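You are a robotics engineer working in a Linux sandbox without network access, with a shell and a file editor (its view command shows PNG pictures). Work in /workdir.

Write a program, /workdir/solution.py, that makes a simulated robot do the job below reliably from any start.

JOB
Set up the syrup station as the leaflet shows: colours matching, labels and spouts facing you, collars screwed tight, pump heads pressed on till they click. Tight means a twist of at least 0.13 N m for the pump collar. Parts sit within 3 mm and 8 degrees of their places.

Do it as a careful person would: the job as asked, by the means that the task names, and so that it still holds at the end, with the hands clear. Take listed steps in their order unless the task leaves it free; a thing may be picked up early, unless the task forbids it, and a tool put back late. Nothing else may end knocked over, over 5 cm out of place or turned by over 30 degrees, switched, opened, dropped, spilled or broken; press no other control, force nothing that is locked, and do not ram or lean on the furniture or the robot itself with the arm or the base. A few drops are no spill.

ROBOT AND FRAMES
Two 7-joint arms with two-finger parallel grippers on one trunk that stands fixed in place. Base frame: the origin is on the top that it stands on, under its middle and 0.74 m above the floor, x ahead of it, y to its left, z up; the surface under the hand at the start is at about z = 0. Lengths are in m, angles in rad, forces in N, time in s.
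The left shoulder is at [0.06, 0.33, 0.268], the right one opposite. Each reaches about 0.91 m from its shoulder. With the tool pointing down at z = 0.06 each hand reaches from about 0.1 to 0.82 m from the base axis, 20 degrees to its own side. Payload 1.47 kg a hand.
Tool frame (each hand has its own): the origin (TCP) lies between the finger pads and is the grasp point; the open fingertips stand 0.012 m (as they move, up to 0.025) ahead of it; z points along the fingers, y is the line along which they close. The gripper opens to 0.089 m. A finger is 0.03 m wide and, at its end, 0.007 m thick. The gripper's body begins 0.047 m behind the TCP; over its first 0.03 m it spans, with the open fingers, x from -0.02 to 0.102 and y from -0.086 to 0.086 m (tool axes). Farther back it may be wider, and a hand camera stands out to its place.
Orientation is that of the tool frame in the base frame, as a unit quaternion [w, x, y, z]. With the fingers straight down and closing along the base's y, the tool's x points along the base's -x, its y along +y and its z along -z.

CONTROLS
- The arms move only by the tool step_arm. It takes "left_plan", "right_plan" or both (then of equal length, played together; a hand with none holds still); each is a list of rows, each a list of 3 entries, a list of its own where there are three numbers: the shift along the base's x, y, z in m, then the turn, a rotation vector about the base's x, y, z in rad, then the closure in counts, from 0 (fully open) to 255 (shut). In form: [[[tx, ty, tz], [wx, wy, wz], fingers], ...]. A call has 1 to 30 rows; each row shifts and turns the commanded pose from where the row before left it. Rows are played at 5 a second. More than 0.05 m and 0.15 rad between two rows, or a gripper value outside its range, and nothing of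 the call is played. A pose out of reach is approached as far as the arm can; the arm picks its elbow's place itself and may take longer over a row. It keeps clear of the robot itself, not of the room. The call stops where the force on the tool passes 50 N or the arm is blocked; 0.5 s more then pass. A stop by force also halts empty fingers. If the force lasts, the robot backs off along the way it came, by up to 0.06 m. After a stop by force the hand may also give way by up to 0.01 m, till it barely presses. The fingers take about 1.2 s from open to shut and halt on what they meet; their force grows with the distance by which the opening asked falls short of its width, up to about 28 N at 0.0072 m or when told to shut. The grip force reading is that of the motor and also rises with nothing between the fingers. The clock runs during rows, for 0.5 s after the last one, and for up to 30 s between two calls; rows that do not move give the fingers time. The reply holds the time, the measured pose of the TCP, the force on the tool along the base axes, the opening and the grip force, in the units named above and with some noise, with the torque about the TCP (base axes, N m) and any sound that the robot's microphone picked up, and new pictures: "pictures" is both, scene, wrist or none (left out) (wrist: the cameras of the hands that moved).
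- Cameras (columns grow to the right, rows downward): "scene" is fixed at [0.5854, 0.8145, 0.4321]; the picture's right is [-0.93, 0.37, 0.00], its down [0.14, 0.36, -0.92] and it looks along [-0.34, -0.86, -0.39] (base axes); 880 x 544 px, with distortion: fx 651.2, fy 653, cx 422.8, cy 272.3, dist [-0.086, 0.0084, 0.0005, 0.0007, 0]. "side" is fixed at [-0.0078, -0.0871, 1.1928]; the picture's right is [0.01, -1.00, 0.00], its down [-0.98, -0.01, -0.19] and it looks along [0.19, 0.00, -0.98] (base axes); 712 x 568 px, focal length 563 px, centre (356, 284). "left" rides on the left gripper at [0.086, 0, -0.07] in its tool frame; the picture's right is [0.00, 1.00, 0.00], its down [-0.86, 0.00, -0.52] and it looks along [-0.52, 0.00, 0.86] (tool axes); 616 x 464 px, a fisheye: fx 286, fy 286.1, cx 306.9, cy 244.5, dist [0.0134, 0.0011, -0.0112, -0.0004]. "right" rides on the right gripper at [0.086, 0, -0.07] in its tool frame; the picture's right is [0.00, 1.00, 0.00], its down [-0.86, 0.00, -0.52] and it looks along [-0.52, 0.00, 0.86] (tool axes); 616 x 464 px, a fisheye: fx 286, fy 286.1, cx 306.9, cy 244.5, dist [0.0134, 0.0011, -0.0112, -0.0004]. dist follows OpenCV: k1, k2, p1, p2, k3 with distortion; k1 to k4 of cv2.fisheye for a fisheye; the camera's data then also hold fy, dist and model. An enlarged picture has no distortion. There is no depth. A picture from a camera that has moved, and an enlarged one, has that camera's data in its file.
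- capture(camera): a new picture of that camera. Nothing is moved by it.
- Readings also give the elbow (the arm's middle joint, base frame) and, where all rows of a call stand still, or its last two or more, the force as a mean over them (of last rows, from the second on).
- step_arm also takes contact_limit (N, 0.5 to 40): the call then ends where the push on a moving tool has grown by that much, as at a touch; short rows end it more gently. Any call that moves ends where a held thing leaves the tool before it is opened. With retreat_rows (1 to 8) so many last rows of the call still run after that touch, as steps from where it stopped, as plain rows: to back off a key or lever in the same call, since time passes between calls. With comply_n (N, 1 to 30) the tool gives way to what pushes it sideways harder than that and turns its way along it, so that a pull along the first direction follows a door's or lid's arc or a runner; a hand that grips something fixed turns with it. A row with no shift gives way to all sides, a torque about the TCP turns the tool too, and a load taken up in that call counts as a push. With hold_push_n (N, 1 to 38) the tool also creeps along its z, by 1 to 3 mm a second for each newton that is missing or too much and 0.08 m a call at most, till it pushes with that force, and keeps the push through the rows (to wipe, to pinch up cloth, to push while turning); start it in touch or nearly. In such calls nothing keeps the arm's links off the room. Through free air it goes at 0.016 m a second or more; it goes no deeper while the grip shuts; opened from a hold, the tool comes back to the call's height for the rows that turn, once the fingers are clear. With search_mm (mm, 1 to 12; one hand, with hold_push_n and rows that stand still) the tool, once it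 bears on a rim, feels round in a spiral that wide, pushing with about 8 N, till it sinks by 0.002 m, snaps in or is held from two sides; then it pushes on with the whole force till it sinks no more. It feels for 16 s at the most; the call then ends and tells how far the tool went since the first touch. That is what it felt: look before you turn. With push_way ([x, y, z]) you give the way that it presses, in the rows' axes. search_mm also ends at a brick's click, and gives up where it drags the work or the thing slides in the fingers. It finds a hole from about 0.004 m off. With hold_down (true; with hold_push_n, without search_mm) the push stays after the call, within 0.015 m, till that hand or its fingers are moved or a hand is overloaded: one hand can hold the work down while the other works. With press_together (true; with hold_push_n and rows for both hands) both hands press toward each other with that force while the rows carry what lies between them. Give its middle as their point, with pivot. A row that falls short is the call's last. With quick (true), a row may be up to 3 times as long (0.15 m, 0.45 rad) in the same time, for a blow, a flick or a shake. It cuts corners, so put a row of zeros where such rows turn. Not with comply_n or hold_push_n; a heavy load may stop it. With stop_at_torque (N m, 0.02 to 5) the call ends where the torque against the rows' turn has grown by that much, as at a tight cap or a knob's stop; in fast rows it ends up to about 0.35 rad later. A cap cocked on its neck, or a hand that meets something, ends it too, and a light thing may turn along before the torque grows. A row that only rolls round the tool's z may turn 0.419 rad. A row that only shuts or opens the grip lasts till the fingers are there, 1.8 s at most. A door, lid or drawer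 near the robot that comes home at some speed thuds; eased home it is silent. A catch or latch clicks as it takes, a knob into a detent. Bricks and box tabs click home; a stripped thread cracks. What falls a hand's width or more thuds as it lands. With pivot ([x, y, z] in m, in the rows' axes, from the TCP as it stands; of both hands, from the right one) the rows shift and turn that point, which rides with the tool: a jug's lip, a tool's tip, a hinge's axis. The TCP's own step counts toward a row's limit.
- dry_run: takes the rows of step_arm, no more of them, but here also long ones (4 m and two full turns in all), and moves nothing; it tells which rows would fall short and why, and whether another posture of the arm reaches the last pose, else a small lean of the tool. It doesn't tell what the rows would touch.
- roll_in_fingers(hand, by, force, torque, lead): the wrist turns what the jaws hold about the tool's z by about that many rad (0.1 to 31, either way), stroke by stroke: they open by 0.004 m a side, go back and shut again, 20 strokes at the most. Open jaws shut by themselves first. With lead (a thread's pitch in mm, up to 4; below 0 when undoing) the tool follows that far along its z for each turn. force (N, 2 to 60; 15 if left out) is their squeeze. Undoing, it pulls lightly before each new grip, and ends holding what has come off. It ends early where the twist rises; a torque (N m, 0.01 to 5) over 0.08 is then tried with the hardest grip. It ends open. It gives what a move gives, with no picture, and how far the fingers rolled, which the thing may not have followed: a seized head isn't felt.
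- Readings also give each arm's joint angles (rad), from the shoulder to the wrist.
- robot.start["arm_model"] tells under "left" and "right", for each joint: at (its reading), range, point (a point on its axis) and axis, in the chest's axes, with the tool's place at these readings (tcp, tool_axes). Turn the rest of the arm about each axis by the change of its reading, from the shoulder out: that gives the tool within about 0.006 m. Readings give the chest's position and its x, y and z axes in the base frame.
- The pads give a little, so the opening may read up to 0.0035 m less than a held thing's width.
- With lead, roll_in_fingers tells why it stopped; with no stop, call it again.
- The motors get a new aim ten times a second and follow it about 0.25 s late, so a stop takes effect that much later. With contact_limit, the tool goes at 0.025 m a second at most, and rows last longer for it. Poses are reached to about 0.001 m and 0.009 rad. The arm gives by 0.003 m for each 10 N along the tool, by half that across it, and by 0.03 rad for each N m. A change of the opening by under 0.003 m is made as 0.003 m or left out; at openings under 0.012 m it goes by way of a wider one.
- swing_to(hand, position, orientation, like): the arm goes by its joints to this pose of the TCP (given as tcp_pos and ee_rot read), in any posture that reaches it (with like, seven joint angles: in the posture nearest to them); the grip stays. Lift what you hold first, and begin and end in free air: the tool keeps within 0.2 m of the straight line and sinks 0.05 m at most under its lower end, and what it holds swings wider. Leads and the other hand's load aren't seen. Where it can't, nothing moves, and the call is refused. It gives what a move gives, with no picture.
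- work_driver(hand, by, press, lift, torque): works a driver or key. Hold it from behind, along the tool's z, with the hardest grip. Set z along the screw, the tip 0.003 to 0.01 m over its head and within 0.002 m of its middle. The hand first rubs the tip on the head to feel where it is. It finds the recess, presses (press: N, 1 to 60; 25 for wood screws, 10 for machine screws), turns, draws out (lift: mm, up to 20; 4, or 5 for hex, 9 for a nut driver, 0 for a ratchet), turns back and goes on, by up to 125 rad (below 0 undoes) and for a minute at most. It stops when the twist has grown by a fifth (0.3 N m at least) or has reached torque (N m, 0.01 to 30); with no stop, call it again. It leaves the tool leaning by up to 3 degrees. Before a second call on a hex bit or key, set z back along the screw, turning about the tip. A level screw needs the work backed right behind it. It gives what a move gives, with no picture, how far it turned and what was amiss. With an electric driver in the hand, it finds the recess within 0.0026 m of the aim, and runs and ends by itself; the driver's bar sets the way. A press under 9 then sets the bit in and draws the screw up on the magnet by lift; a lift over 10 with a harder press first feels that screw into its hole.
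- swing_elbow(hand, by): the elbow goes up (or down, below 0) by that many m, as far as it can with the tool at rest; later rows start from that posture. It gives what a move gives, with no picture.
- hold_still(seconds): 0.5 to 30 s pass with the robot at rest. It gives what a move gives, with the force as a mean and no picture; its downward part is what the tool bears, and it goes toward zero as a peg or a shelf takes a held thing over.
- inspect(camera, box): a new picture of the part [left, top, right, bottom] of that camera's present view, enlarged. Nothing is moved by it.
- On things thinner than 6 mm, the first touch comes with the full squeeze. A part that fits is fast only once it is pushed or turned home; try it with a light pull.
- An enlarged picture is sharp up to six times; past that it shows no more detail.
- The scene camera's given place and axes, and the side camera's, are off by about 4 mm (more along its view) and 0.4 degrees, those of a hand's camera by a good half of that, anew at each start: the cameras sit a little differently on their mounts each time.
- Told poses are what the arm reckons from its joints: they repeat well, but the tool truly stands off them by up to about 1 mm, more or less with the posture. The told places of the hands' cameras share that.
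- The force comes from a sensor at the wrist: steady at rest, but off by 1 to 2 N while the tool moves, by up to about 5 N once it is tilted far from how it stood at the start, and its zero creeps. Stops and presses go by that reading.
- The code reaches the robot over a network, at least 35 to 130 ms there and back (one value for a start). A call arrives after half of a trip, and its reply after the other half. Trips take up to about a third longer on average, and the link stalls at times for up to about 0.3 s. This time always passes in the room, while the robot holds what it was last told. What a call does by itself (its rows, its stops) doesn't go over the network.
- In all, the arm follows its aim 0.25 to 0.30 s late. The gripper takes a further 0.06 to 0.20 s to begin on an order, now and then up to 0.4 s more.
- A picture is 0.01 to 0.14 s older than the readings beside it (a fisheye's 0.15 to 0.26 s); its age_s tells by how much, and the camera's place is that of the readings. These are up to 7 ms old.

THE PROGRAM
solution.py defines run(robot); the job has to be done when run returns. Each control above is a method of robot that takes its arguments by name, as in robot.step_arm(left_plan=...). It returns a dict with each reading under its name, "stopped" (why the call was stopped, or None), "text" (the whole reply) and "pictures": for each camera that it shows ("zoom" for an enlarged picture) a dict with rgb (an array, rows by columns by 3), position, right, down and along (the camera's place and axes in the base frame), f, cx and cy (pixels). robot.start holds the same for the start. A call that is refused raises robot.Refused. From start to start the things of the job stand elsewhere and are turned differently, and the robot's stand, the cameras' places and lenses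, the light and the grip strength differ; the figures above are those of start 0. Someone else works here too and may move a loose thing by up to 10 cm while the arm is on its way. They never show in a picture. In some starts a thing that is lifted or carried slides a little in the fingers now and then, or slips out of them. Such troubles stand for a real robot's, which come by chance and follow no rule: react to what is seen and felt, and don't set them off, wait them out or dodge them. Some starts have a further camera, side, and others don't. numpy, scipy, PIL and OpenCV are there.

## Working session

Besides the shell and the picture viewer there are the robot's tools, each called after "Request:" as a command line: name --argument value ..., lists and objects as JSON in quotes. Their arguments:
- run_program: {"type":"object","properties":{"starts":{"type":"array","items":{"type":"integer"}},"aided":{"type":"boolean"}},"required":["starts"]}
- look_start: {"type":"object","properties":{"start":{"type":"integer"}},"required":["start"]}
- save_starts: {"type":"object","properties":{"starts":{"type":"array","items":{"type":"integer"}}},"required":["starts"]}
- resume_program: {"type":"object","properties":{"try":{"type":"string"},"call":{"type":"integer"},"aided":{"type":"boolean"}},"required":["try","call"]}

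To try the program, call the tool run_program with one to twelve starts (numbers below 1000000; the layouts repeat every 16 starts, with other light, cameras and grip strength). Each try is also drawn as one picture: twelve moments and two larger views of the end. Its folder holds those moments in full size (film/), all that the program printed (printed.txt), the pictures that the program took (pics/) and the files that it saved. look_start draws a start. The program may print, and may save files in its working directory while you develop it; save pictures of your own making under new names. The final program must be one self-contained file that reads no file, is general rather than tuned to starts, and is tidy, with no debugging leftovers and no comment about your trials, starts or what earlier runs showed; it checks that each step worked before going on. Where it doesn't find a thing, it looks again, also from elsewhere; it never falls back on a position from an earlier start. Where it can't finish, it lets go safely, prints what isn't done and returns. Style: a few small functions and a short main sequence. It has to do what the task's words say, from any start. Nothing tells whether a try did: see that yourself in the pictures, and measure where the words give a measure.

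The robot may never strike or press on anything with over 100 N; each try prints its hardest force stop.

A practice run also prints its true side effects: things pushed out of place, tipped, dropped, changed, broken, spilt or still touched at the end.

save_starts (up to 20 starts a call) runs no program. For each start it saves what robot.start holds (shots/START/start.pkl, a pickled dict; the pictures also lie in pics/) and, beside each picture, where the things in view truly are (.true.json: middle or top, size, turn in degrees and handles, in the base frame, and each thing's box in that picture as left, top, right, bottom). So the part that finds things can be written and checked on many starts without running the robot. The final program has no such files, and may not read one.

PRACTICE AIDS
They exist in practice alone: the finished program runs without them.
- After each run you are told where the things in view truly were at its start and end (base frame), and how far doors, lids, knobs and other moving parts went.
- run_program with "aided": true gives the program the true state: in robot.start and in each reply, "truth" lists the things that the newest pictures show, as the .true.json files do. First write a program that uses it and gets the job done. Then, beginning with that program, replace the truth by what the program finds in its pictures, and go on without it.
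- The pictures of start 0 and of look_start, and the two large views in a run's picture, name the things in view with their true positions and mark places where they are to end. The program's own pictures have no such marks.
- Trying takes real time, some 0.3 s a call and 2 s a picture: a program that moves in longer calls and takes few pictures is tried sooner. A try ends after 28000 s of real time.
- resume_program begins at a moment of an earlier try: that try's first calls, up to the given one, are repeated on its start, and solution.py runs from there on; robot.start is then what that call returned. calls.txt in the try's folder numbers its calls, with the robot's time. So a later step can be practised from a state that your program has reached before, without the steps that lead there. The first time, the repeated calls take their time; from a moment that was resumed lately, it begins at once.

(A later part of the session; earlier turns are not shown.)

```bash
cd /workdir && cat src/5_scene.py src/6_finding.py
```

```text
# ---------------------------------------------------------------- the room and the ways through it

TABLE = block(2000, 2000, -200, 0)
WALLS = [Solid((430, -2000, 0), (900, 2000, 2000)),
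         Solid((-2000, 870, 0), (900, 1400, 2000)), Solid((-2000, -1400, 0), (900, -870, 2000))]
WORK_AREA = Solid((-370, -600, -1000), (330, 600, 1000))
VIEW_HEIGHT = 0.36


class Scene:
    """What is known of the room: the two arms and the things of the job."""

    def __init__(self, robot):
        self.robot = robot
        self.arms = [Arm(robot, side) for side in SHOULDERS]
        self.rack, self.stand, self.leaflet = Thing("rack"), Thing("stand"), Thing("leaflet")
        pan = Thing("pan", self.rack, RECESS)
        grate = Thing("grate", pan, pose(z=0.004))
        bottles = [Thing("bottle", self.rack, pocket, colour) for pocket, colour in zip(POCKETS, COLOURS)]
        self.pumps = [Thing("pump", bottle, pose(z=0.122)) for bottle in bottles]
        collars = [Thing("collar", pump, pose(z=-0.005)) for pump in self.pumps]
        heads = [Thing("head", pump, pose(z=0.037), colour) for pump, colour in zip(self.pumps, COLOURS)]
        self.steps = [[pan], [grate], bottles, self.pumps, collars, heads]
        self.things = [self.rack, self.stand, self.leaflet, *bottles, grate, pan, *self.pumps, *heads, *collars]
        self.active = min(self.arms, key=lambda arm: abs(arm.tool[1, 3]))
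        self.tried = []

    def other(self, arm):
        return self.arms[arm is self.arms[0]]

    def holder(self, thing):
        return next((arm for arm in self.arms if arm.load is thing), None)

    def update(self, thing, T):
        """Notes where a thing is. What stands in it goes along."""
        shift = None if thing.pose is None else T @ inverse(thing.pose)
        thing.pose, thing.found = T, True
        for rider in self.things:
            if rider.base is thing and rider.placed:
                self.update(rider, shift @ rider.pose)
        if thing is self.stand:
            for pump, holder in zip(self.pumps, HOLDERS):
                if shift is None or pump.found and not pump.placed and not self.holder(pump):
                    self.update(pump, T @ holder if shift is None else shift @ pump.pose)

    def solids(self, but=()):
        return [solid for thing in self.things if thing.found and thing not in but for solid in thing.solids()]

    def cover(self, thing=None):
        """The solids that may hide a thing."""
        return [solid for solid in self.solids([thing]) if solid.frame[2, 3] > 0.006]

    def fixtures(self):
        """The table, the robot's trunk, and the bounds that the arms keep within: narrow ones till the rack is found."""
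        frames = [pose(0.2, y) for y in (-0.25, 0.25)] if self.rack.pose is None else [self.rack.pose]
        return [TABLE, *TRUNK, *(wall.moved(frame) for frame in frames for wall in WALLS)]

    def body(self, arm):
        return arm.hand() + arm.links(arm.joints)

    def free_height(self):
        """The height above which nothing on the table is in the way, apart from the leaflet."""
        tops = [thing.skin()[:, 2].max() for thing in self.things if thing.placed]
        return max([0.14, *tops]) + 0.025


def outer_skin(arm):
    """Points on the hand and on what it holds, in the tool frame."""
    held = [apply(arm.grasp, skin_of(arm.load.kind))] if arm.load else []
    return np.vstack([hand_skin(round(arm.width, 3))] + held)


def routes(arm, goal):
    """Lists of joint angles that lead to the goal, the shortest first: straight, or rising and folding in to turn."""
    yield [goal]
    ends = np.array([arm.joints, goal])
    ways = []
    for radius, height, roll in product((1.0, 0.35, 0.21), (0.0, 0.36, 0.5), (None, *ends[:, 6], -2.2, 2.2)):
        seeds = ends.copy()
        seeds[:, 6] = ends[:, 6] if roll is None else roll
        tools = arm.forward(seeds)[0]
        reach = tools[:, :2, 3] - SHOULDERS[arm.side]
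        tools[:, :2, 3] -= reach * np.maximum(0, 1 - radius / norm(reach, axis=1, keepdims=True))
        tools[:, 2, 3] = np.maximum(tools[:, 2, 3] + 0.06, height)
        stops, slack = arm.solve(tools, seeds)
        ways += [[*stops[used], goal] for used in ([0], [1], [0, 1]) if slack[used].min() > 0.02]
    yield from sorted(ways, key=lambda way: norm(np.diff([ends[0], *way], axis=0) * [3, 3, 1, 3, 1, 1, 1], axis=1).sum())


def subdivide(way, step):
    return np.vstack([np.linspace(a, b, int(np.abs((b - a) * [1, 1, 1, 1, 1, 1, 0.4]).max() / step) + 2)[1:]
                      for a, b in pairwise(way)])


def travel(scene, arm, goal):
    """Takes the arm through free air to these joint angles, an open bottle upright. Tells whether it found a way."""
    floor = block(2000, 2000, 0, 1000 * scene.free_height() - 25 if scene.leaflet.found else 270)
    obstacles = [floor, *scene.fixtures(), *scene.solids([arm.load]), *scene.body(scene.other(arm))]
    skin, refusals = outer_skin(arm)[::3], 0
    here, there = arm.gaps(np.array([arm.joints, goal]), skin, obstacles)
    margins = np.minimum(np.minimum(here, there), 0.025) - 0.005
    for way in routes(arm, goal) if there[1:].min() > 0 else ():
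        samples = subdivide([arm.joints, *way], 0.04)
        if arm.load and arm.load.kind == "bottle" and (arm.forward(samples)[0] @ arm.grasp)[:, 2, 2].min() < 0.95:
            continue
        stretches = np.array_split(samples, len(samples) // 8 + 1)
        if all((arm.gaps(stretch, skin, obstacles) > margins).all() for stretch in stretches):
            try:
                for joints in subdivide([arm.joints, *way], 1.3):
                    arm.swing(joints)
                return True
            except scene.robot.Refused:
                refusals += 1
                if refusals == 3:
                    break
    return False


def park(scene, arm):
    """Holds the hand high and as far to its own side as the room allows, with the upper arm upright."""
    postures = np.array([[-angle, 0, 0, 0.85, 0, 2.45, roll] for angle in np.radians([90, 60, 30, 0, -30])
                         for roll in (1.9, -1.9)])
    for joints in postures[arm.gaps(postures, outer_skin(arm), scene.fixtures()).min(1) > 0.025]:
        if norm(joints - arm.joints) < 0.3 or travel(scene, arm, joints):
            return
    raise Failed(f"the {arm.side} arm can't make room")


def take_turn(scene, arm, joints):
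    """Parks the other arm and takes this one to these joint angles. Tells whether it found a way."""
    park(scene, scene.other(arm))
    scene.active = arm
    return travel(scene, arm, joints)


# ---------------------------------------------------------------- finding things

FLAT = np.array([0.008, 0.008, 0, 0, 0, 0.08])
IN_JAWS = np.array([0.003, 0.0007, 0.003, 0.01, 0.06, 0.015])
MOUNT_SLOP = np.array([0.002, 0.002, 0.004, 0.005, 0.005, 0.005])
SURE = {"collar": 0.7, "head": 0.6}
LABEL = np.array([[(-0.0285, y, z) for y in np.linspace(-0.017, 0.017, 9)] for z in (0.039, 0.05, 0.056, 0.065, 0.071, 0.08)])
CELLS = np.array(list(product(np.arange(-0.14, 0.8, 0.04), np.arange(-0.86, 0.87, 0.04), [0.02])))


def photograph(scene, arm):
    arm.settle()
    picture = scene.robot.capture(camera=arm.side)["pictures"][arm.side]
    blinds = TRUNK + arm.hand()[:-2] + arm.links(arm.joints)[:-3] + scene.body(scene.other(arm))
    return View(picture, camera_pose(picture) @ arm.mount_error, blinds)


def enlarge(scene, arm, view, thing, T):
    """The part of the view round a thing at pose T, enlarged where that helps."""
    pixels = np.clip(view.project(apply(T, skin_of(thing.kind))), 0, view.size)
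    middle, half = (pixels.min(0) + pixels.max(0)) / 2, max(0.55 * np.ptp(pixels, axis=0).max() + 14, 45)
    if half > 190:
        return view
    box = np.clip(np.r_[middle - half, middle + half], 0, np.tile(view.size, 2)).astype(int)
    picture = scene.robot.inspect(camera=arm.side, box=box.tolist())["pictures"]["zoom"]
    return View(picture, view.camera @ inverse(camera_pose(view.picture)) @ camera_pose(picture), view.blinds, view.camera)


def rests(scene, thing, T):
    """The ways in which a thing may be resting near the pose T: either way round, or either way up."""
    if thing.placed or thing.kind in ("pump", "leaflet"):
        return [T]
    board = scene.stand.solids()[:1] if thing.kind in ("collar", "head") else []
    flat = pose(*T[:2, 3], 0.01 if board and gap(T[:3, 3] * [1, 1, 0], board) < 0.003 else 0, heading(T))
    if thing.base is None:
        return [flat, flat @ pose(yaw=np.pi)]
    return [flat, flat @ pose(z=0.027, roll=np.pi)] if thing.kind == "head" else [flat]


def match(scene, view, thing, T, freedom=FLAT):
    """The pose near T at which a resting thing suits the picture best, and the share of its outline found there."""
    fits = [fit([view], thing, start, freedom, scene.cover(thing))[:2] for start in rests(scene, thing, T)]
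    return max(fits, key=lambda result: result[1])


def locate(scene, arm, view, thing, T, freedom=FLAT):
    """Measures a thing near the pose T in an enlarged picture. Tells whether it is there."""
    T, share = match(scene, enlarge(scene, arm, view, thing, T), thing, T, freedom)
    if share > SURE.get(thing.kind, 0.5):
        scene.update(thing, T)
    return share > SURE.get(thing.kind, 0.5)


def guesses(scene, view, thing):
    """Poses that are worth a closer look for a missing thing."""
    if thing is scene.leaflet:
        wide = np.array([0.03, 0.04, 0, 0, 0, 0.1])
        return [match(scene, view, thing, scene.rack.pose @ pose(0.29, y), wide)[0] for y in (0, -0.09, 0.09)]
    if thing.kind == "pump":
        return [scene.stand.pose @ holder for holder in HOLDERS] if scene.stand.found else []
    poses = [T for _, T in spots(view, thing, scene.cover(thing))]
    return [T for T in poses if thing is scene.rack or gap(T[:3, 3], [WORK_AREA.moved(scene.rack.pose)]) < 0][:4]


def readable(scene, view, bottle):
    """The turns of those faces of a bottle, not yet ruled out, that the view shows well."""
    faces = {turn: bottle.pose @ pose(yaw=turn) for turn in bottle.faces}
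    return [turn for turn, face in faces.items()
            if -(ray := view.eye - apply(face, LABEL[0])[4]) @ face[:3, 0] > 0.25 * norm(ray)
            and view.shows(apply(face, LABEL), scene.cover(bottle)).mean() > 0.8]


def read_label(scene, arm, view, bottle):
    """Looks for the label's two white bands. Once its face is known, the bottle's frame is turned to it."""
    shown = readable(scene, view, bottle)
    view = enlarge(scene, arm, view, bottle, bottle.pose) if shown else view
    for turn in shown:
        rows = sample(view.tone("white"), view.project(apply(bottle.pose @ pose(yaw=turn), LABEL)))
        low, middle, high = np.median(rows.reshape(3, -1), axis=1)
        if min(low, high) - middle > 0.25:
            bottle.faces = [turn]
            break
        if min(low, high) - middle < 0.1:
            bottle.faces.remove(turn)
    if len(bottle.faces) == 1:
        bottle.pose = bottle.pose @ pose(yaw=bottle.faces.pop())
    elif not bottle.faces:
        bottle.found = False


def scan(scene, arm, view, things):
    """Searches one picture for those of the things that are missing, and for the bottles' labels."""
    for thing in things:
        for guess in guesses(scene, view, thing) if not thing.found and (scene.rack.found or thing is scene.rack) else ():
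            T, share = match(scene, view, thing, guess)
            shown = view.shows(apply(T, skin_of(thing.kind)), scene.cover(thing)).mean()
            if share > 0.4 and shown > 0.5 and locate(scene, arm, view, thing, T):
                thing.faces = list(np.arange(4) * np.pi / 2) if thing.kind == "bottle" else []
                break
        if thing.found and thing.faces:
            read_label(scene, arm, view, thing)


@cache
def viewpoints(arm):
    """Joint angles from which this hand can look over the table, and the views that it would have."""
    tools = np.array([downward(x, y, VIEW_HEIGHT, yaw) for x, y, yaw in product(
        np.arange(-0.1, 0.6, 0.12), np.arange(-0.66, 0.67, 0.12), np.arange(8) * np.pi / 4)])
    joints, slack = arm.solve(tools, arm.posture(tools, 0))
    blinds = [TRUNK + [solid.moved(tool) for solid in hand_solids(OPEN)[:-2]] + arm.links(angles)[:-3]
              for tool, angles in zip(tools[slack > 0.25], joints[slack > 0.25])]
    return joints[slack > 0.25], [View(arm.lens, tool @ arm.mount, blind) for tool, blind in zip(tools[slack > 0.25], blinds)]


def choose_view(scene, arms, worth):
    """Takes one of the arms to the viewpoint whose view is worth most."""
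    options = []
    for arm in arms:
        joints, views = viewpoints(arm)
        room = arm.gaps(joints, outer_skin(arm)[::5], scene.fixtures() + scene.solids([arm.load])).min(1)
        options += [(worth(view) * (1 if arm is scene.active else 0.7), arm, angles)
                    for angles, view, free in zip(joints, views, room > 0.04) if free]
    options.sort(key=lambda option: -option[0])
    if not any(take_turn(scene, arm, angles) for _, arm, angles in options[:12]):
        raise Failed("there is no way to a place to look from")


def sought(scene, things):
    """How much each cell of the table is worth looking at for these things: most where they were last seen."""
    weights = np.zeros(len(CELLS))
    area = WORK_AREA.moved(scene.rack.pose) if scene.rack.found else block(200, 400, -1000, 1000, at=pose(0.3))
    for thing in things:
        if not thing.found:
            near = scene.rack.pose @ pose(0.29) if thing is scene.leaflet and scene.rack.found else thing.pose
            weights += 0.002 + (0 if near is None else 0.02 * (norm(CELLS[:, :2] - near[:2, 3], axis=1) < 0.15))
    return weights * (area.distance(CELLS) < 0)


def find(scene, things):
    """Looks from one place after another till the things are found and the bottles' labels known."""
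    interest = np.ones(len(CELLS))
    for _ in range(16):
        if all(thing.found and not thing.faces for thing in things):
            return
        view = photograph(scene, scene.active)
        scan(scene, scene.active, view, things)
        cover, bottles = scene.cover(), [thing for thing in things if thing.found and thing.faces]
        covered = lambda view: view.shows(CELLS, cover) * np.clip(3.5 - 5 * norm(CELLS - view.eye, axis=1), 0, 1)
        interest *= 1 - 0.85 * covered(view)
        weights = interest * sought(scene, things)
        if bottles or weights.any():
            choose_view(scene, scene.arms, lambda view: covered(view) @ weights + sum(
                len(readable(scene, view, bottle)) / len(bottle.faces) * (0.8 - norm(bottle.pose[:3, 3] - view.eye))
                for bottle in bottles))
    raise Failed("not found: " + ", ".join(str(thing) for thing in things if not thing.found or thing.faces))


def calibrate(scene, arm):
    """Measures how a hand's camera sits on its mount, from pictures of the rack taken from three sides."""
    rack, views = scene.rack, []
    for count in range(6):
        choose_view(scene, [arm], lambda view: 3 + view.shows(rack.skin()[::9]).mean() - norm(view.eye - rack.pose[:3, 3]) - sum(
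            0.5 * max(view.mount[:3, 0] @ earlier.mount[:3, 0] + 0.3, 0) for earlier in views))
        wide = photograph(scene, arm)
        views.append(enlarge(scene, arm, wide, rack, rack.pose))
        scan(scene, arm, wide, [scene.leaflet, scene.stand])
        T, share, error = fit(views[-3:], rack, rack.pose, FLAT, scene.cover(rack), slop=MOUNT_SLOP)
        if count >= 2 and share > 0.6:
            arm.mount_error = error
            return scene.update(rack, T)
    raise Failed(f"the {arm.side} camera can't be set by the rack")


def review(scene, arm):
    """Checks that the loose things round the hand are still where they were."""
    view = photograph(scene, arm)
    for thing in scene.things:
        loose = thing.found and not thing.placed and thing is not arm.load and thing.kind not in ("pump", "leaflet")
        if loose and norm(thing.skin()[:, :2] - arm.tool[:2, 3], axis=1).min() < 0.15:
            if view.shows(thing.skin(), scene.cover(thing)).mean() > 0.6:
                thing.found = fit([view], thing, thing.pose, FLAT / 2, scene.cover(thing))[1] > 0.35
    if missing := [str(thing) for thing in scene.things if not thing.found]:
        raise Failed("no longer in its place: " + ", ".join(missing))


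def measure_load(scene, arm, view):
    """Measures how the held part sits between the jaws."""
    thing, pads = arm.load, arm.tool @ pose(z=fingertip(arm.width) - 0.006)
    view = enlarge(scene, arm, view, thing, thing.pose)
    freedom = IN_JAWS * [1, 1, 1, 1, 1, 4 if thing.kind == "head" else 1]
    T, share, _ = fit([view], thing, thing.pose, freedom, scene.cover(thing), pads)
    if share < 0.4:
        raise Failed(f"the {thing} can't be made out between the jaws")
    thing.pose, arm.grasp = T, inverse(arm.tool) @ T
```

```bash
cd /workdir && cat src/7_plan.py src/8_handling.py src/9_main.py
```

```text
# ---------------------------------------------------------------- choosing an arm, a grip and a way down

Hold = namedtuple("Hold", "width opening release tips places yaws")
ALL_ROUND = range(0, 360, 30)
HOLDS = {
    "pan": Hold(0.003, 0.024, 0.016, 0.009, list(product((-0.0245, 0.0245), (0.04, -0.04, 0.07, -0.07))), (90, 270)),
    "grate": Hold(0.044, 0.062, 0.048, 0.015, [(0, y) for y in (0, 0.035, -0.035, 0.065, -0.065)], (90, 270)),
    "bottle": Hold(0.056, 0.078, 0.064, 0.066, [(0, 0)], (0, 90, 180, 270)),
    "pump": Hold(0.018, 0.036, 0.028, 0.006, [(0, 0)], ALL_ROUND),
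    "collar": Hold(0.0355, 0.054, 0.045, 0.0035, [(0, 0)], ALL_ROUND),
    "head": Hold(0.028, 0.046, 0.038, 0.014, [(0, 0)], (0, 180, 20, 160, 200, 340)),
}
BY_SOCKET = Hold(0.015, 0.034, 0.03, 0.0175, [(0, 0)], (0, 180))
ON_TOP = Hold(0, 0, 0, 0.031, [(0, 0)], ALL_ROUND)
UPSIDE_DOWN = pose(z=0.027, roll=np.pi)
ENTRY = {"pan": 0.006, "grate": 0.012, "bottle": 0.032, "pump": 0.088, "collar": 0.044, "head": 0.002}
PITCHES = (0, 0.35, -0.35, 0.7, -0.7)
SHIFTS = np.array([(0, 0, 0)] + [(reach * np.cos(angle), reach * np.sin(angle), 0)
                                 for reach in (0.05, 0.11) for angle in np.arange(8) * np.pi / 4])
SWIVELS = np.array([0, 0.5, -0.5, 1, -1])
DETOUR = 4  # the cost of setting a part down on its way

Way = namedtuple("Way", "cost arm at grip depth hover joints")
NO_WAY = Way(np.inf, *[None] * 6)


def cheapest(ways):
    return min(ways, key=lambda way: way.cost, default=NO_WAY)


def grips(hold, pitches=PITCHES, frame=np.eye(4)):
    """Tool poses for a hold in the part's frame, each with its cost, the plainest first."""
    options = []
    for pitch, (x, y), yaw in product(pitches, hold.places, np.radians(hold.yaws)):
        pads = downward(x, y, hold.tips + 0.008 * np.cos(pitch) + 0.015 * abs(np.sin(pitch)), yaw, pitch)
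        options.append((2.5 * abs(pitch) + 8 * abs(y), frame @ pads @ pose(z=0.008 - fingertip(hold.width))))
    return sorted(options, key=lambda option: option[0])


def approach(scene, arm, thing, at, grip, widths, depth):
    """The best way down to a grip on a thing at a pose: from free air to depth above it, then straight down."""
    tool, part = at @ grip, apply(at, skin_of(thing.kind))
    if norm(tool[:2, 3] - SHOULDERS[arm.side]) > 0.88:
        return NO_WAY
    hand, obstacles = np.vstack([hand_skin(width) for width in widths]), scene.fixtures() + scene.solids([thing])
    own = [solid.moved(at) for solid in SHAPES[thing.kind]]
    if gaps(apply(tool, hand)[None], obstacles).min() < 0.002 or gap(apply(tool, hand_skin(max(widths))), own).min() < 0.001:
        return NO_WAY

    lift = max(scene.free_height() - min(part[:, 2].min(), tool[2, 3] - 0.025), depth)
    paths = np.tile(tool, (len(SHIFTS), 5, 1, 1))
    paths[..., :3, 3] += np.array([1, 0.67, 0.33, 0, 0])[:, None] * (SHIFTS[:, None] + [0, 0, lift - depth])
    paths[:, :4, 2, 3] += depth
    seeds = np.vstack([arm.posture(paths[:, 0], swivel) for swivel in SWIVELS])
    hovers, slack = arm.solve(np.tile(paths[:, 0], (len(SWIVELS), 1, 1)), seeds)
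    lows, low_slack = arm.solve(np.tile(tool, (len(SWIVELS), 1, 1)), hovers[::len(SHIFTS)])
    lows, slack = lows.repeat(len(SHIFTS), 0), np.minimum(slack, low_slack.repeat(len(SHIFTS)))
    costs = (3 * np.maximum(0.5 - slack, 0) + 0.08 * np.abs(lows[:, 6]) + 0.5 * np.abs(hovers[:, 2])
             + 5 * np.tile(norm(SHIFTS, axis=1), len(SWIVELS)) + 2 * sum(arm is used and np.allclose(tool, T, atol=0.02) for used, T in scene.tried))
    costs[(slack < 0.05) | (np.abs(hovers - lows).max(1) > 1.5)] = np.inf

    bearing = gaps(part[None], obstacles)[0] < 0.003
    bearing[0], best = True, NO_WAY
    for index in np.argsort(costs)[:30]:
        if costs[index] >= best.cost:
            break
        path = paths[index % len(SHIFTS)]
        room = np.minimum(gaps(apply(path, hand), obstacles), arm.link_gaps(np.linspace(hovers[index], lows[index], 5), obstacles))
        room = np.minimum(room.min(0), gaps(apply(path[:4] @ inverse(tool), part), obstacles).min(0))
        cost = costs[index] + 2 * (np.maximum(1 - room[~bearing] / 0.02, 0) ** 2).sum()
        if room.min() > 0.002 and cost < best.cost:
            best = Way(cost, arm, at, grip, depth, path[0], hovers[index])
    return best


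def way_in(scene, arm, thing, grip, seat):
    """The best way to bring a part to a seat, with this grip on it."""
    hold, depth = HOLDS[thing.kind], 0.025 + (ENTRY[thing.kind] if seat[2, 3] > 0.001 else 0)
    seat = raised(seat, 0.0045) if thing.kind == "grate" and seat[2, 3] > 0.001 else seat
    return cheapest(approach(scene, arm, thing, seat @ turn, grip, (hold.width, hold.release), depth) for turn in turns(thing.kind))


def way_to_pick(scene, thing, at):
    """The best way to pick a part up from a pose, counting what it then costs to bring it to its place."""
    upright, best, onward = at[2, 2] > 0, NO_WAY, {}
    hold, depth = HOLDS[thing.kind] if upright else BY_SOCKET, 0.1 if thing.kind == "pump" else 0.035
    for (cost, grip), arm in product(grips(hold, frame=np.eye(4) if upright else UPSIDE_DOWN), scene.arms):
        if cost >= best.cost:
            break
        way = approach(scene, arm, thing, at, grip, (hold.width, hold.opening), depth)
        cost += way.cost + (0 if arm is scene.active else 0.2)
        if cost < best.cost and upright:
            key = arm, min(tuple((turn @ grip).round(3).flat) for turn in turns(thing.kind))
            onward[key] = onward.get(key) or min(way_in(scene, arm, thing, grip, thing.goal()).cost, np.inf)
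            cost += onward[key] if onward[key] < np.inf else DETOUR + 10 * (thing.kind == "pump")
        best = cheapest([best, way._replace(cost=cost)])
    return best


def way_to_work(scene, thing, hold):
    """The best way to come straight down on a part that is in its place."""
    return cheapest(approach(scene, arm, thing, thing.pose, grip, (hold.width, hold.opening), 0.03)
                    for (_, grip), arm in product(grips(hold, [0]), scene.arms))


def way_to_set_down(scene, arm):
    """A way to put the held part down where it can be taken with a better grip: a pump in the stand, others on the table."""
    thing, area = arm.load, WORK_AREA.moved(scene.rack.pose)
    places = [pose(x, y, 0, yaw) for x, y, _ in sorted(CELLS[::3], key=lambda cell: np.hypot(cell[0] - 0.25, cell[1]))
              for yaw in np.arange(0, 2 * np.pi / len(turns(thing.kind)), np.pi / 2)]
    others = TRUNK + scene.solids([thing])
    if thing.kind == "pump":
        places, others = [scene.stand.pose @ holder for holder in HOLDERS], scene.solids([thing, scene.stand])
    free = (at for at in places if gap(part := apply(at, skin_of(thing.kind)), others).min() > 0.035 > area.distance(part).max() + 0.08)
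    ways = (way_in(scene, arm, thing, inverse(arm.grasp), at) for at in islice(free, 120))
    best = NO_WAY
    for way in islice((way for way in ways if way.cost < np.inf), 8):
        best = cheapest([best, way._replace(cost=way.cost + min(way_to_pick(scene, thing, way.at).cost, 10))])
        if best.cost < 3:
            break
    return best


# ---------------------------------------------------------------- handling

def go_over(scene, thing, way):
    """Takes the hand to the top of its way down, and checks that the rest of the way is in reach and clear."""
    if way.cost == np.inf:
        raise Failed(f"there is no room to handle the {thing}")
    arm, tool = way.arm, way.at @ way.grip
    scene.tried.append((arm, tool))
    if not take_turn(scene, arm, way.joints):
        raise Failed(f"there is no way to the {thing}")
    rows = arm.rows_between(arm.aim, raised(tool, way.depth), 0.03) + arm.rows_between(raised(tool, way.depth), tool, 0.03)
    if "every row is in reach" not in scene.robot.dry_run(**{f"{arm.side}_plan": rows})["text"]:
        raise Failed(f"the {arm.side} hand can't get down to the {thing}")
    review(scene, arm)
    arm.way_out = way


def lower(arm, target, step=0.005, limit=6):
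    if not arm.move(target, step, contact_limit=limit):
        raise Failed(f"the {arm.side} hand was stopped on its way down")


def withdraw(arm):
    """Goes back up to free air, the way that the hand came down."""
    way, arm.way_out = arm.way_out, None
    if way:
        arm.move(raised(arm.aim, max((way.at @ way.grip)[2, 3] + way.depth - arm.aim[2, 3], 0)), 0.01)
        arm.move(way.hover, 0.025)


def holding(arm, width):
    return abs(arm.width - width) < min(0.005, 0.6 * width)


def reach(scene, thing, way, opening):
    """Brings the jaws to their place on a thing, after a close look at it."""
    arm = way.arm
    go_over(scene, thing, way)
    arm.jaws(opening)
    lower(arm, raised(way.at @ way.grip, way.depth))
    if not locate(scene, arm, photograph(scene, arm), thing, thing.pose, FLAT / 2) or misfit(thing.pose, way.at, 0.012, 0.2):
        thing.found = thing.placed = False
        raise Failed(f"the {thing} is not where it was")
    lower(arm, raised(thing.pose @ way.grip, way.depth))
    lower(arm, raised(thing.pose @ way.grip, 0.012))
    lower(arm, thing.pose @ way.grip, 0.003)


def grip(arm, thing, hold):
    arm.jaws(max(hold.width - 0.012, 0))
    if not holding(arm, hold.width):
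        arm.jaws(hold.opening)
        raise Failed(f"the jaws missed the {thing}")
    arm.load, arm.grasp = thing, inverse(arm.aim) @ thing.pose


def let_go(arm, opening):
    arm.load = None
    arm.jaws(opening)


def pick(scene, thing):
    way, hold = way_to_pick(scene, thing, thing.pose), HOLDS[thing.kind] if thing.upright() else BY_SOCKET
    reach(scene, thing, way, hold.opening)
    grip(way.arm, thing, hold)
    withdraw(way.arm)
    if not holding(way.arm, hold.width):
        raise Failed(f"the {thing} slipped out")


def set_down(scene, arm):
    """Puts the held part down out of its place."""
    thing, way = arm.load, way_to_set_down(scene, arm)
    go_over(scene, thing, way)
    measure_load(scene, arm, photograph(scene, arm))
    lower(arm, raised(way.at @ inverse(arm.grasp), way.depth))
    lower(arm, raised(way.at @ inverse(arm.grasp), 0.006))
    arm.move(raised(way.at @ inverse(arm.grasp), -0.002), 0.0015, contact_limit=5)
    let_go(arm, HOLDS[thing.kind].release)


def seat(scene, way):
    """Lines the held part up with its place and lowers it by feel. Tells whether it went all the way in."""
    arm, thing = way.arm, way.arm.load
    landmark = scene.rack if thing.kind == "grate" else thing.base
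    offset = inverse(thing.goal()) @ way.at
    above = lambda height: raised(thing.goal() @ offset @ inverse(arm.grasp), height)
    for _ in range(3):
        lower(arm, above(way.depth))
        view = photograph(scene, arm)
        measure_load(scene, arm, view)
        if not locate(scene, arm, view, landmark, landmark.pose, FLAT / 3):
            raise Failed(f"the {landmark} can't be made out under the {thing}")
        if not misfit(above(way.depth), arm.aim, 0.002, 0.03):
            break
    lower(arm, above(way.depth))
    lower(arm, above(ENTRY[thing.kind] + 0.004))
    sink = {"grate": 0, "head": 0.006}.get(thing.kind, 0.002)
    arm.move(above(-sink), 0.003 if thing.kind == "pump" else 0.002, contact_limit=14 if thing.kind == "head" else 6)
    return arm.aim[2, 3] - above(0)[2, 3] < (-0.001 if thing.kind == "head" else 0.003), offset


def put(scene, arm):
    """Puts the held part in its place, or else down where it can be taken with a better grip."""
    thing = arm.load
    way = way_in(scene, arm, thing, inverse(arm.grasp), thing.goal())
    if way.cost == np.inf:
        return set_down(scene, arm)
    go_over(scene, thing, way)
    seated, offset = seat(scene, way)
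    if not seated:
        raise Failed(f"the {thing} did not go into its place")
    height = thing.pose[2, 3] - thing.goal()[2, 3] if thing.kind == "head" else 0
    let_go(arm, HOLDS[thing.kind].release)
    thing.pose, thing.placed = raised(thing.goal(), height), True
    arm.move(raised(arm.aim, 0.04), 0.01)
    check(scene, arm, thing)


def check(scene, arm, thing):
    """Makes sure by a picture that a part sits in its place."""
    goal = thing.goal()
    thing.found = locate(scene, arm, photograph(scene, arm), thing, thing.pose, FLAT / 3)
    goal[2, 3] = thing.pose[2, 3]
    if not thing.found or misfit(thing.pose, goal, 0.003, 0.11):
        thing.placed = False
        raise Failed(f"the {thing} does not sit right")


def screw(scene, collar):
    """Screws a collar down till it is tight."""
    way = way_to_work(scene, collar, HOLDS["collar"])
    reach(scene, collar, way, HOLDS["collar"].opening)
    arm, start = way.arm, way.arm.tool[2, 3]
    reply = arm.read(scene.robot.roll_in_fingers(hand=arm.side, by=20, force=15, torque=0.2, lead=3))
    arm.aim = arm.tool
    arm.jaws(HOLDS["collar"].opening)
    collar.pose = raised(collar.pose, arm.tool[2, 3] - start)
    if "rose to the torque" not in str(reply["stopped"]) or collar.pose[2, 3] > collar.goal()[2, 3] - 0.004:
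        raise Failed("a collar is not tight yet")


def press(scene, head):
    """Presses a head with the shut fingertips till it clicks."""
    way = way_to_work(scene, head, ON_TOP)
    reach(scene, head, way, 0)
    arm, clicked = way.arm, False
    arm.settle()
    rest, home = arm.force[2], head.goal()[2, 3] - 0.0095
    while not clicked and arm.force[2] - rest < 42 and arm.aim[2, 3] > home + 0.02:
        reply = arm.play([[[0, 0, -0.001], [0, 0, 0], arm.closure]] * 2)
        arm.aim, clicked = arm.tool if reply["stopped"] else raised(arm.aim, -0.002), "heard" in reply
    low = arm.tool[2, 3] - 0.052
    if not clicked and low > home + 0.002:
        raise Failed(f"the {head} did not click")
    head.pose[2, 3] = home
    arm.move(raised(arm.tool, 0.04), 0.01)
    check(scene, arm, head)


# ---------------------------------------------------------------- the job

def advance(scene, part):
    """Takes a part on from wherever it is: into a hand, the right way up, into its place, tight."""
    find(scene, scene.things)
    if not part.placed and not scene.holder(part):
        pick(scene, part)
    if not part.placed:
        put(scene, scene.holder(part))
        withdraw(scene.active)
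    if part.placed and part.kind in ("collar", "head"):
        (screw if part.kind == "collar" else press)(scene, part)
    part.done = part.placed


def regroup(scene):
    """Brings the hands back to free air, and takes note of a part that is no longer between the jaws."""
    for arm in scene.arms:
        withdraw(arm)
        if arm.load and not holding(arm, (HOLDS[arm.load.kind] if arm.load.upright() else BY_SOCKET).width):
            arm.load.found, arm.load = False, None


def do_step(scene, parts):
    """Does one step of the leaflet. A part that gives trouble is tried again after the others."""
    while todo := [part for part in parts if not part.done]:
        part = min(todo, key=lambda part: (not scene.holder(part), part.setbacks))
        if part.setbacks > 8:
            raise Failed(f"giving up on the {part}")
        try:
            advance(scene, part)
        except Failed as trouble:
            print(f"Trying again: {trouble}")
        part.setbacks += 1
        regroup(scene)


def finish(scene):
    """Puts down whatever is still held and takes the hands clear."""
    for arm in scene.arms:
        with suppress(Failed):
            if arm.load:
                set_down(scene, arm)
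        withdraw(arm)
    for arm in (scene.active, scene.other(scene.active)):
        with suppress(Failed):
            park(scene, arm)


def run(robot):
    scene = Scene(robot)
    try:
        for arm in scene.arms:
            arm.move(raised(arm.tool, max(VIEW_HEIGHT - arm.tool[2, 3], 0)))
        find(scene, [scene.rack])
        for arm in (scene.active, scene.other(scene.active)):
            calibrate(scene, arm)
        for parts in scene.steps:
            do_step(scene, parts)
    except Failed as trouble:
        print(f"Stopped: {trouble}")
    finish(scene)
    left = [str(part) for parts in scene.steps for part in parts if not part.done]
    print("Not done: " + ", ".join(left) if left else "The syrup station is set up.")
```

```bash
cd /workdir && cat dev/build.sh dev/t_plan.py dev/fake.py dev/viz.py dev/data.py dev/t_fit.py; ls runs | head -50
```

```text
#!/bin/sh
cd /workdir && cat src/[0-9]*.py "$@" > solution.py && python -c "import ast;ast.parse(open('solution.py').read())" && wc -l solution.py
"""offline: plan every part of every layout, in order, with travel checks on the kinematic fake"""
from fake import *
import time
np.set_printoptions(precision=2,suppress=True,linewidth=200)
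g=module();globals().update({k:v for k,v in g.items() if not k.startswith('__')})
LAY=pickle.load(open('/workdir/dev/layouts.pkl','rb'))
def scene_for(n,lay=None):
    F=Fake(g,n);S=Scene(F);L=list(lay or LAY[n])
    for th in S.things:
        if th.kind=='pump': continue
        i=[i for i,(k,c,T) in enumerate(L) if k==th.kind and (k!='bottle' or c==th.colour)][0];S.update(th,L.pop(i)[2])
    return F,S
def desc(w):
    if w.cost==np.inf: return 'NONE'
    T=w.at@w.grip;return f"{w.arm.side[0]} c{w.cost:.1f} p{np.degrees(np.arccos(min(1,-T[2,2]))):.0f} sw{w.joints[2]:.1f} sh{norm(w.hover[:2,3]-T[:2,3])*100:.0f}"
def go(S,w):
    if w.cost==np.inf: return ''
    try: return '' if take_turn(S,w.arm,w.joints) else ' NOTRAVEL'
    except Failed as e: return ' '+str(e)
def play(n,lay=None):
    F,S=scene_for(n,lay);t0=time.time();out=[];bad=0
    for a in S.arms: a.move(raised(a.tool,max(VIEW_HEIGHT-a.tool[2,3],0)))
    for parts in S.steps:
        for p in parts:
            line=f'  {str(p):14s}{p.pose[:2,3]} ';t1=time.time();odd=False
            for leg in range(3):
                w=way_to_pick(S,p,p.pose);line+=' | pick '+desc(w)+go(S,w)
                if w.cost==np.inf: break
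                a=w.arm;a.load,a.grasp=p,inverse(w.grip);a.jaws(HOLDS[p.kind].width)
                if not p.upright(): line+=' FLIPPED';a.load=None;break
                v=way_in(S,a,p,w.grip,p.goal());staged=v.cost==np.inf
                if staged: v=way_to_set_down(S,a)
                line+=(' stage ' if staged else ' put ')+desc(v)+go(S,v);a.load=None;odd|=w.cost>3
                if v.cost==np.inf or not staged: break
                p.pose=v.at
            for a in S.arms: a.load=None
            p.pose,p.placed=p.goal(),True
            if p.kind in('collar','head'):
                w=way_to_work(S,p,HOLDS['collar'] if p.kind=='collar' else ON_TOP);line+=' | work '+desc(w)+go(S,w)
                p.pose=raised(p.pose,-.006 if p.kind=='collar' else -.0095)
            if odd or any(k in line for k in('NO','stage','FLIP','room')) or VERB: out.append(line+f'  {time.time()-t1:.0f}s')
    print(n,'time %.0f'%(time.time()-t0),'swings',F.calls,'path %.0f'%F.path);print('\n'.join(out),flush=True)
VERB=0
if __name__=='__main__':
    VERB=int(sys.argv[1])
    for n in sys.argv[2:]: play(int(n))
"""Kinematic stand-in for the robot, for testing planning logic offline."""
import sys,glob,pickle,numpy as np
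sys.path.insert(0,'/workdir/dev')
from common import load
from scipy.spatial.transform import Rotation
def module(*extra):
    g={};src=''.join(open(f).read() for f in sorted(glob.glob('/workdir/src/[0-9]*.py'))+list(extra))
    open('/tmp/built.py','w').write(src)
    exec(compile(src,'/tmp/built.py','exec'),g);return g
class Fake:
    class Refused(Exception): pass
    def __init__(s,g,n,things=None):
        s.g=g;st,th=load(n%16);s.things=things or th;s.start=dict(st,truth=s.things)
        s.arms={k:g['Arm'](s,k) for k in('left','right')};s.q={k:a.joints.copy() for k,a in s.arms.items()};s.w={'left':.0888,'right':.0888};s.calls=0;s.path=0
    def reply(s,**k):
        r=dict(stopped=None,text='',truth=s.things,pictures={},time=0.);s.calls+=1
        for n,a in s.arms.items():
            T=a.forward(s.q[n][None])[0][0]
            r[n+'_tcp_pos']=T[:3,3];r[n+'_ee_rot']=np.roll(Rotation.from_matrix(T[:3,:3]).as_quat(),1);r[n+'_joint angles']=s.q[n].copy();r[n+'_gripper_width']=s.w[n];r[n+'_contact_force']=[0,0,0]
        return dict(r,**k)
    def hold_still(s,seconds): return s.reply()
    def swing_to(s,hand,position,orientation,like):
        s.path+=np.abs(np.array(like)-s.q[hand]).max();s.q[hand]=np.array(like);return s.reply()
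    def dry_run(s,**k): return dict(text='every row is in reach')
    def step_arm(s,**k):
        for n,a in s.arms.items():
            if n+'_plan' not in k: continue
            T=a.forward(s.q[n][None])[0][0]
            for d,w,c in k[n+'_plan']:
                T[:3,3]+=d;T[:3,:3]=Rotation.from_rotvec(w).as_matrix()@T[:3,:3];s.w[n]=.0888*(1-c/255)
            s.q[n]=a.solve(T[None],s.q[n][None])[0][0]
        return s.reply()
    def capture(s,camera):
        if camera not in s.arms: return s.reply()
        a=s.arms[camera];C=a.forward(s.q[camera][None])[0][0]@a.mount
        return s.reply(pictures={camera:dict(a.lens,right=C[:3,0],down=C[:3,1],along=C[:3,2],position=C[:3,3])})
    def inspect(s,camera,box): return s.reply(pictures={'zoom':{}})
from lib0 import *
import glob
def L(f): return pickle.load(open(f,'rb'))
def plane(p,o,ux,uy,w,h,res,grid=0.01,gain=1.0,label=True):
    """resample picture on the plane o+a*ux+b*uy, a in w=(lo,hi), b in h=(lo,hi); b up"""
    a=np.arange(w[0],w[1],res);b=np.arange(h[1],h[0],-res)
    A,B=np.meshgrid(a,b)
    X=np.array(o)+A[...,None]*np.array(ux)+B[...,None]*np.array(uy)
    u=project(p,X).astype(np.float32)
    im=cv2.remap(p['rgb'][:,:,::-1],u[...,0],u[...,1],cv2.INTER_CUBIC)
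    im=np.clip(255*(im/255.*gain)**0.7,0,255).astype(np.uint8)
    if grid:
        for k in range(int(np.ceil(w[0]/grid)),int(w[1]/grid)+1):
            x=int(round((k*grid-w[0])/res));ov=im.copy();cv2.line(ov,(x,0),(x,im.shape[0]),(255,255,0),1);im=cv2.addWeighted(im,.75,ov,.25,0)
            cv2.putText(im,str(int(round(k*grid*1000))),(x+1,12),0,.36,(0,255,255),1)
        for k in range(int(np.ceil(h[0]/grid)),int(h[1]/grid)+1):
            y=int(round((h[1]-k*grid)/res));ov=im.copy();cv2.line(ov,(0,y),(im.shape[1],y),(255,255,0),1);im=cv2.addWeighted(im,.75,ov,.25,0)
            cv2.putText(im,str(int(round(k*grid*1000))),(0,y-1),0,.36,(0,255,255),1)
    return im
def facing(p,X):
    d=np.array(X)-p['position'];d[2]=0;d/=np.linalg.norm(d)
    return np.array([d[1],-d[0],0])
def mosaic(ims,cols,size=None):
    if size: ims=[cv2.resize(i,size,interpolation=cv2.INTER_AREA) for i in ims]
    H=max(i.shape[0] for i in ims);W=max(i.shape[1] for i in ims)
    ims=[np.pad(i,((0,H-i.shape[0]),(0,W-i.shape[1]),(0,0))) for i in ims]
    while len(ims)%cols: ims.append(np.zeros_like(ims[0]))
    return np.vstack([np.hstack(ims[i:i+cols]) for i in range(0,len(ims),cols)])
def bright(p,g=0.7): return np.clip(255*(p['rgb'][:,:,::-1]/255.)**g,0,255).astype(np.uint8)
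import sys;sys.path.insert(0,'/workdir/dev')
from fake import *
from viz import mosaic,bright,plane,cv2
g=module();globals().update({k:v for k,v in g.items() if not k.startswith('__')})
np.set_printoptions(precision=3,suppress=True,linewidth=200)
KIND={'syrup rack':'rack','pump stand':'stand','leaflet':'leaflet','drip pan':'pan','drip grate':'grate','syrup pump':'pump','pump collar':'collar','pump head':'head'}
def true_pose(t):
    k=KIND.get(t['name'],'bottle');T=pose(*t['centre'][:2],t['foot_top_z'][0],np.radians(t['yaw']+90))
    if k=='head': T=T@pose(0.0225)
    if k=='pump': T=T@pose(z=0.088)
    return k,T
def surveys():
    for f in sorted(glob.glob('/workdir/runs/*/survey.pkl')):
        if '013_' not in f: yield int(f.split('start')[1].split('/')[0]),pickle.load(open(f,'rb'))
def scene_of(n,d):
    F=Fake(g,n);F.start=d['start'];return Scene(F)
def view_of(S,rec,pic=None):
    for a,q,T in zip(S.arms,rec['joints'],rec['tools']): a.joints,a.tool=q,T
    a=[a for a in S.arms if a.side==rec['side']][0];a.width=rec['width'];pic=pic or rec['pic']
    return View(pic,camera_pose(pic),S.blinds(a))
def show(im): cv2.imwrite('/workdir/dev/t.png',im)
FLAT=np.array([.008,.008,0,0,0,.08]);SLOP=np.array([.002,.002,.004,.005,.005,.005])
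def zview(S,rec,pic,fix=np.eye(4)):
    v=view_of(S,rec,pic);M=camera_pose(rec['pic']);return View(pic,M@fix@inverse(M)@v.camera,v.blinds,M@fix)
def things_of(d):
    out=[]
    for t in d['truth']:
        k,T=true_pose(t);c={'gren':'red','mint':'green','lemo':'yellow'}.get(t['name'][6:10]) if k=='bottle' else 'red' if k=='head' else None
        th=Thing(k,c);th.pose=T;th.tilt=t['tilt'];out.append(th)
    return out
def overlay(v,th,T,others=(),gamma=.8,r=14):
    im=bright(v.picture,gamma).copy();P,u,N,o=outline(v,th.kind,T,others)
    if not len(u): return im
    near=max(1.,.0007*v.picture['f']/norm(T[:3,3]-v.eye));off,cl=nearest_edges(edge_strength(v,th.tone,u,N,o,np.ceil(1.4*near+1)))
    for a,b,c in zip(u,off,cl):
        ok=c>.5 and abs(b)<near;cv2.circle(im,tuple(int(x) for x in (a-.5)*16),r,(255,255,0) if ok else (255,0,255),-1,cv2.LINE_AA,4)
    return im
def calib(S,d):
    ths=things_of(d);rack=[t for t in ths if t.kind=='rack'][0];oth=[s for t in ths if t is not rack for s in t.solids()];out={}
    for side in('left','right'):
        vs=[zview(S,r,r['zooms'][0][2]) for r in d['log'] if r['side']==side and r['tag']=='cal' and r['zooms']]
        out[side]=fit(vs,rack,rack.pose,FLAT,oth,slop=SLOP)+(vs,)
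    return out,rack,oth
def samples(kinds):
    """(start, thing with true pose, calibrated zoom view, other solids, full view)"""
    for n,d in surveys():
        S=scene_of(n,d);f=f'/tmp/cal{n}.pkl'
        try: fix=pickle.load(open(f,'rb'))
        except: fix={k:v[2] for k,v in calib(S,d)[0].items()};pickle.dump(fix,open(f,'wb'))
        ths=things_of(d)
        for r in d['log']:
            for k,T,z in r['zooms']:
                if k not in kinds: continue
                th=min([t for t in ths if t.kind==k],key=lambda t:norm(t.pose[:3,3]-T[:3,3]));v=zview(S,r,z,fix[r['side']])
                if k=='head':
                    u=v.project(apply(th.pose,np.array([[[0,0,.02]]])));th.tone=th.colour=max(COLOURS,key=lambda c:sample(v.tone(c),u)[0,0])
                    if th.tilt: th.pose=th.pose@pose(z=.027,roll=np.pi)
                yield n,th,v,[s for t in ths if t is not th and t.kind!='stand' for s in t.solids()],zview(S,r,r['pic'],fix[r['side']])
def crop(im,v,th,T,size=310):
    u=v.project(skin_of([s.moved(T) for s in SHAPES[th.kind][:max(1,OUTLINED[th.kind])]]));c=(u.min(0)+u.max(0))/2;h=(u.max(0)-u.min(0)).max()*.6
    return cv2.warpAffine(im,np.array([[size/2/h,0,-(c[0]-h)*size/2/h],[0,size/2/h,-(c[1]-h)*size/2/h]]),(size,size))
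from data import *
kinds=sys.argv[1].split(',');R={};ims={}
for n,th,v,oth,_ in samples(kinds):
    T0=th.pose@pose(*np.random.uniform(-.012,.012,2),0,np.random.uniform(-.12,.12))
    T,q,_=fit([v],th,T0,FLAT,oth);e=(T-th.pose)[:2,3]*1e3;a=np.degrees(heading(inverse(th.pose)@T))
    R.setdefault(th.kind,[]).append([*e,norm(e),abs(a),q]);ims.setdefault(th.kind,[]).append((q,crop(overlay(v,th,T,oth),v,th,T)))
out=[]
for k,r in R.items():
    r=np.array(r);print(k,len(r),'err',np.percentile(r[:,2],[50,90,100]),'yaw',np.percentile(r[:,3],[50,90,100]),'share',np.percentile(r[:,4],[0,10,50]))
    s=sorted(ims[k],key=lambda x:x[0]);m=int(sys.argv[2]);out+=[s[i][1] for i in (np.linspace(0,1,m)**2*(len(s)-1)).round().astype(int)]
show(mosaic(out,6))
002_start1
003_start0
004_start0
004_start4
005_start0
006_start14
007_start14
008_start14
009_start14
010_start14
011_start14
012_start13
013_start16
013_start17
013_start18
013_start19
014_start16
014_start17
014_start18
014_start19
014_start20
014_start21
014_start22
014_start23
014_start24
014_start26
014_start27
014_start29
```

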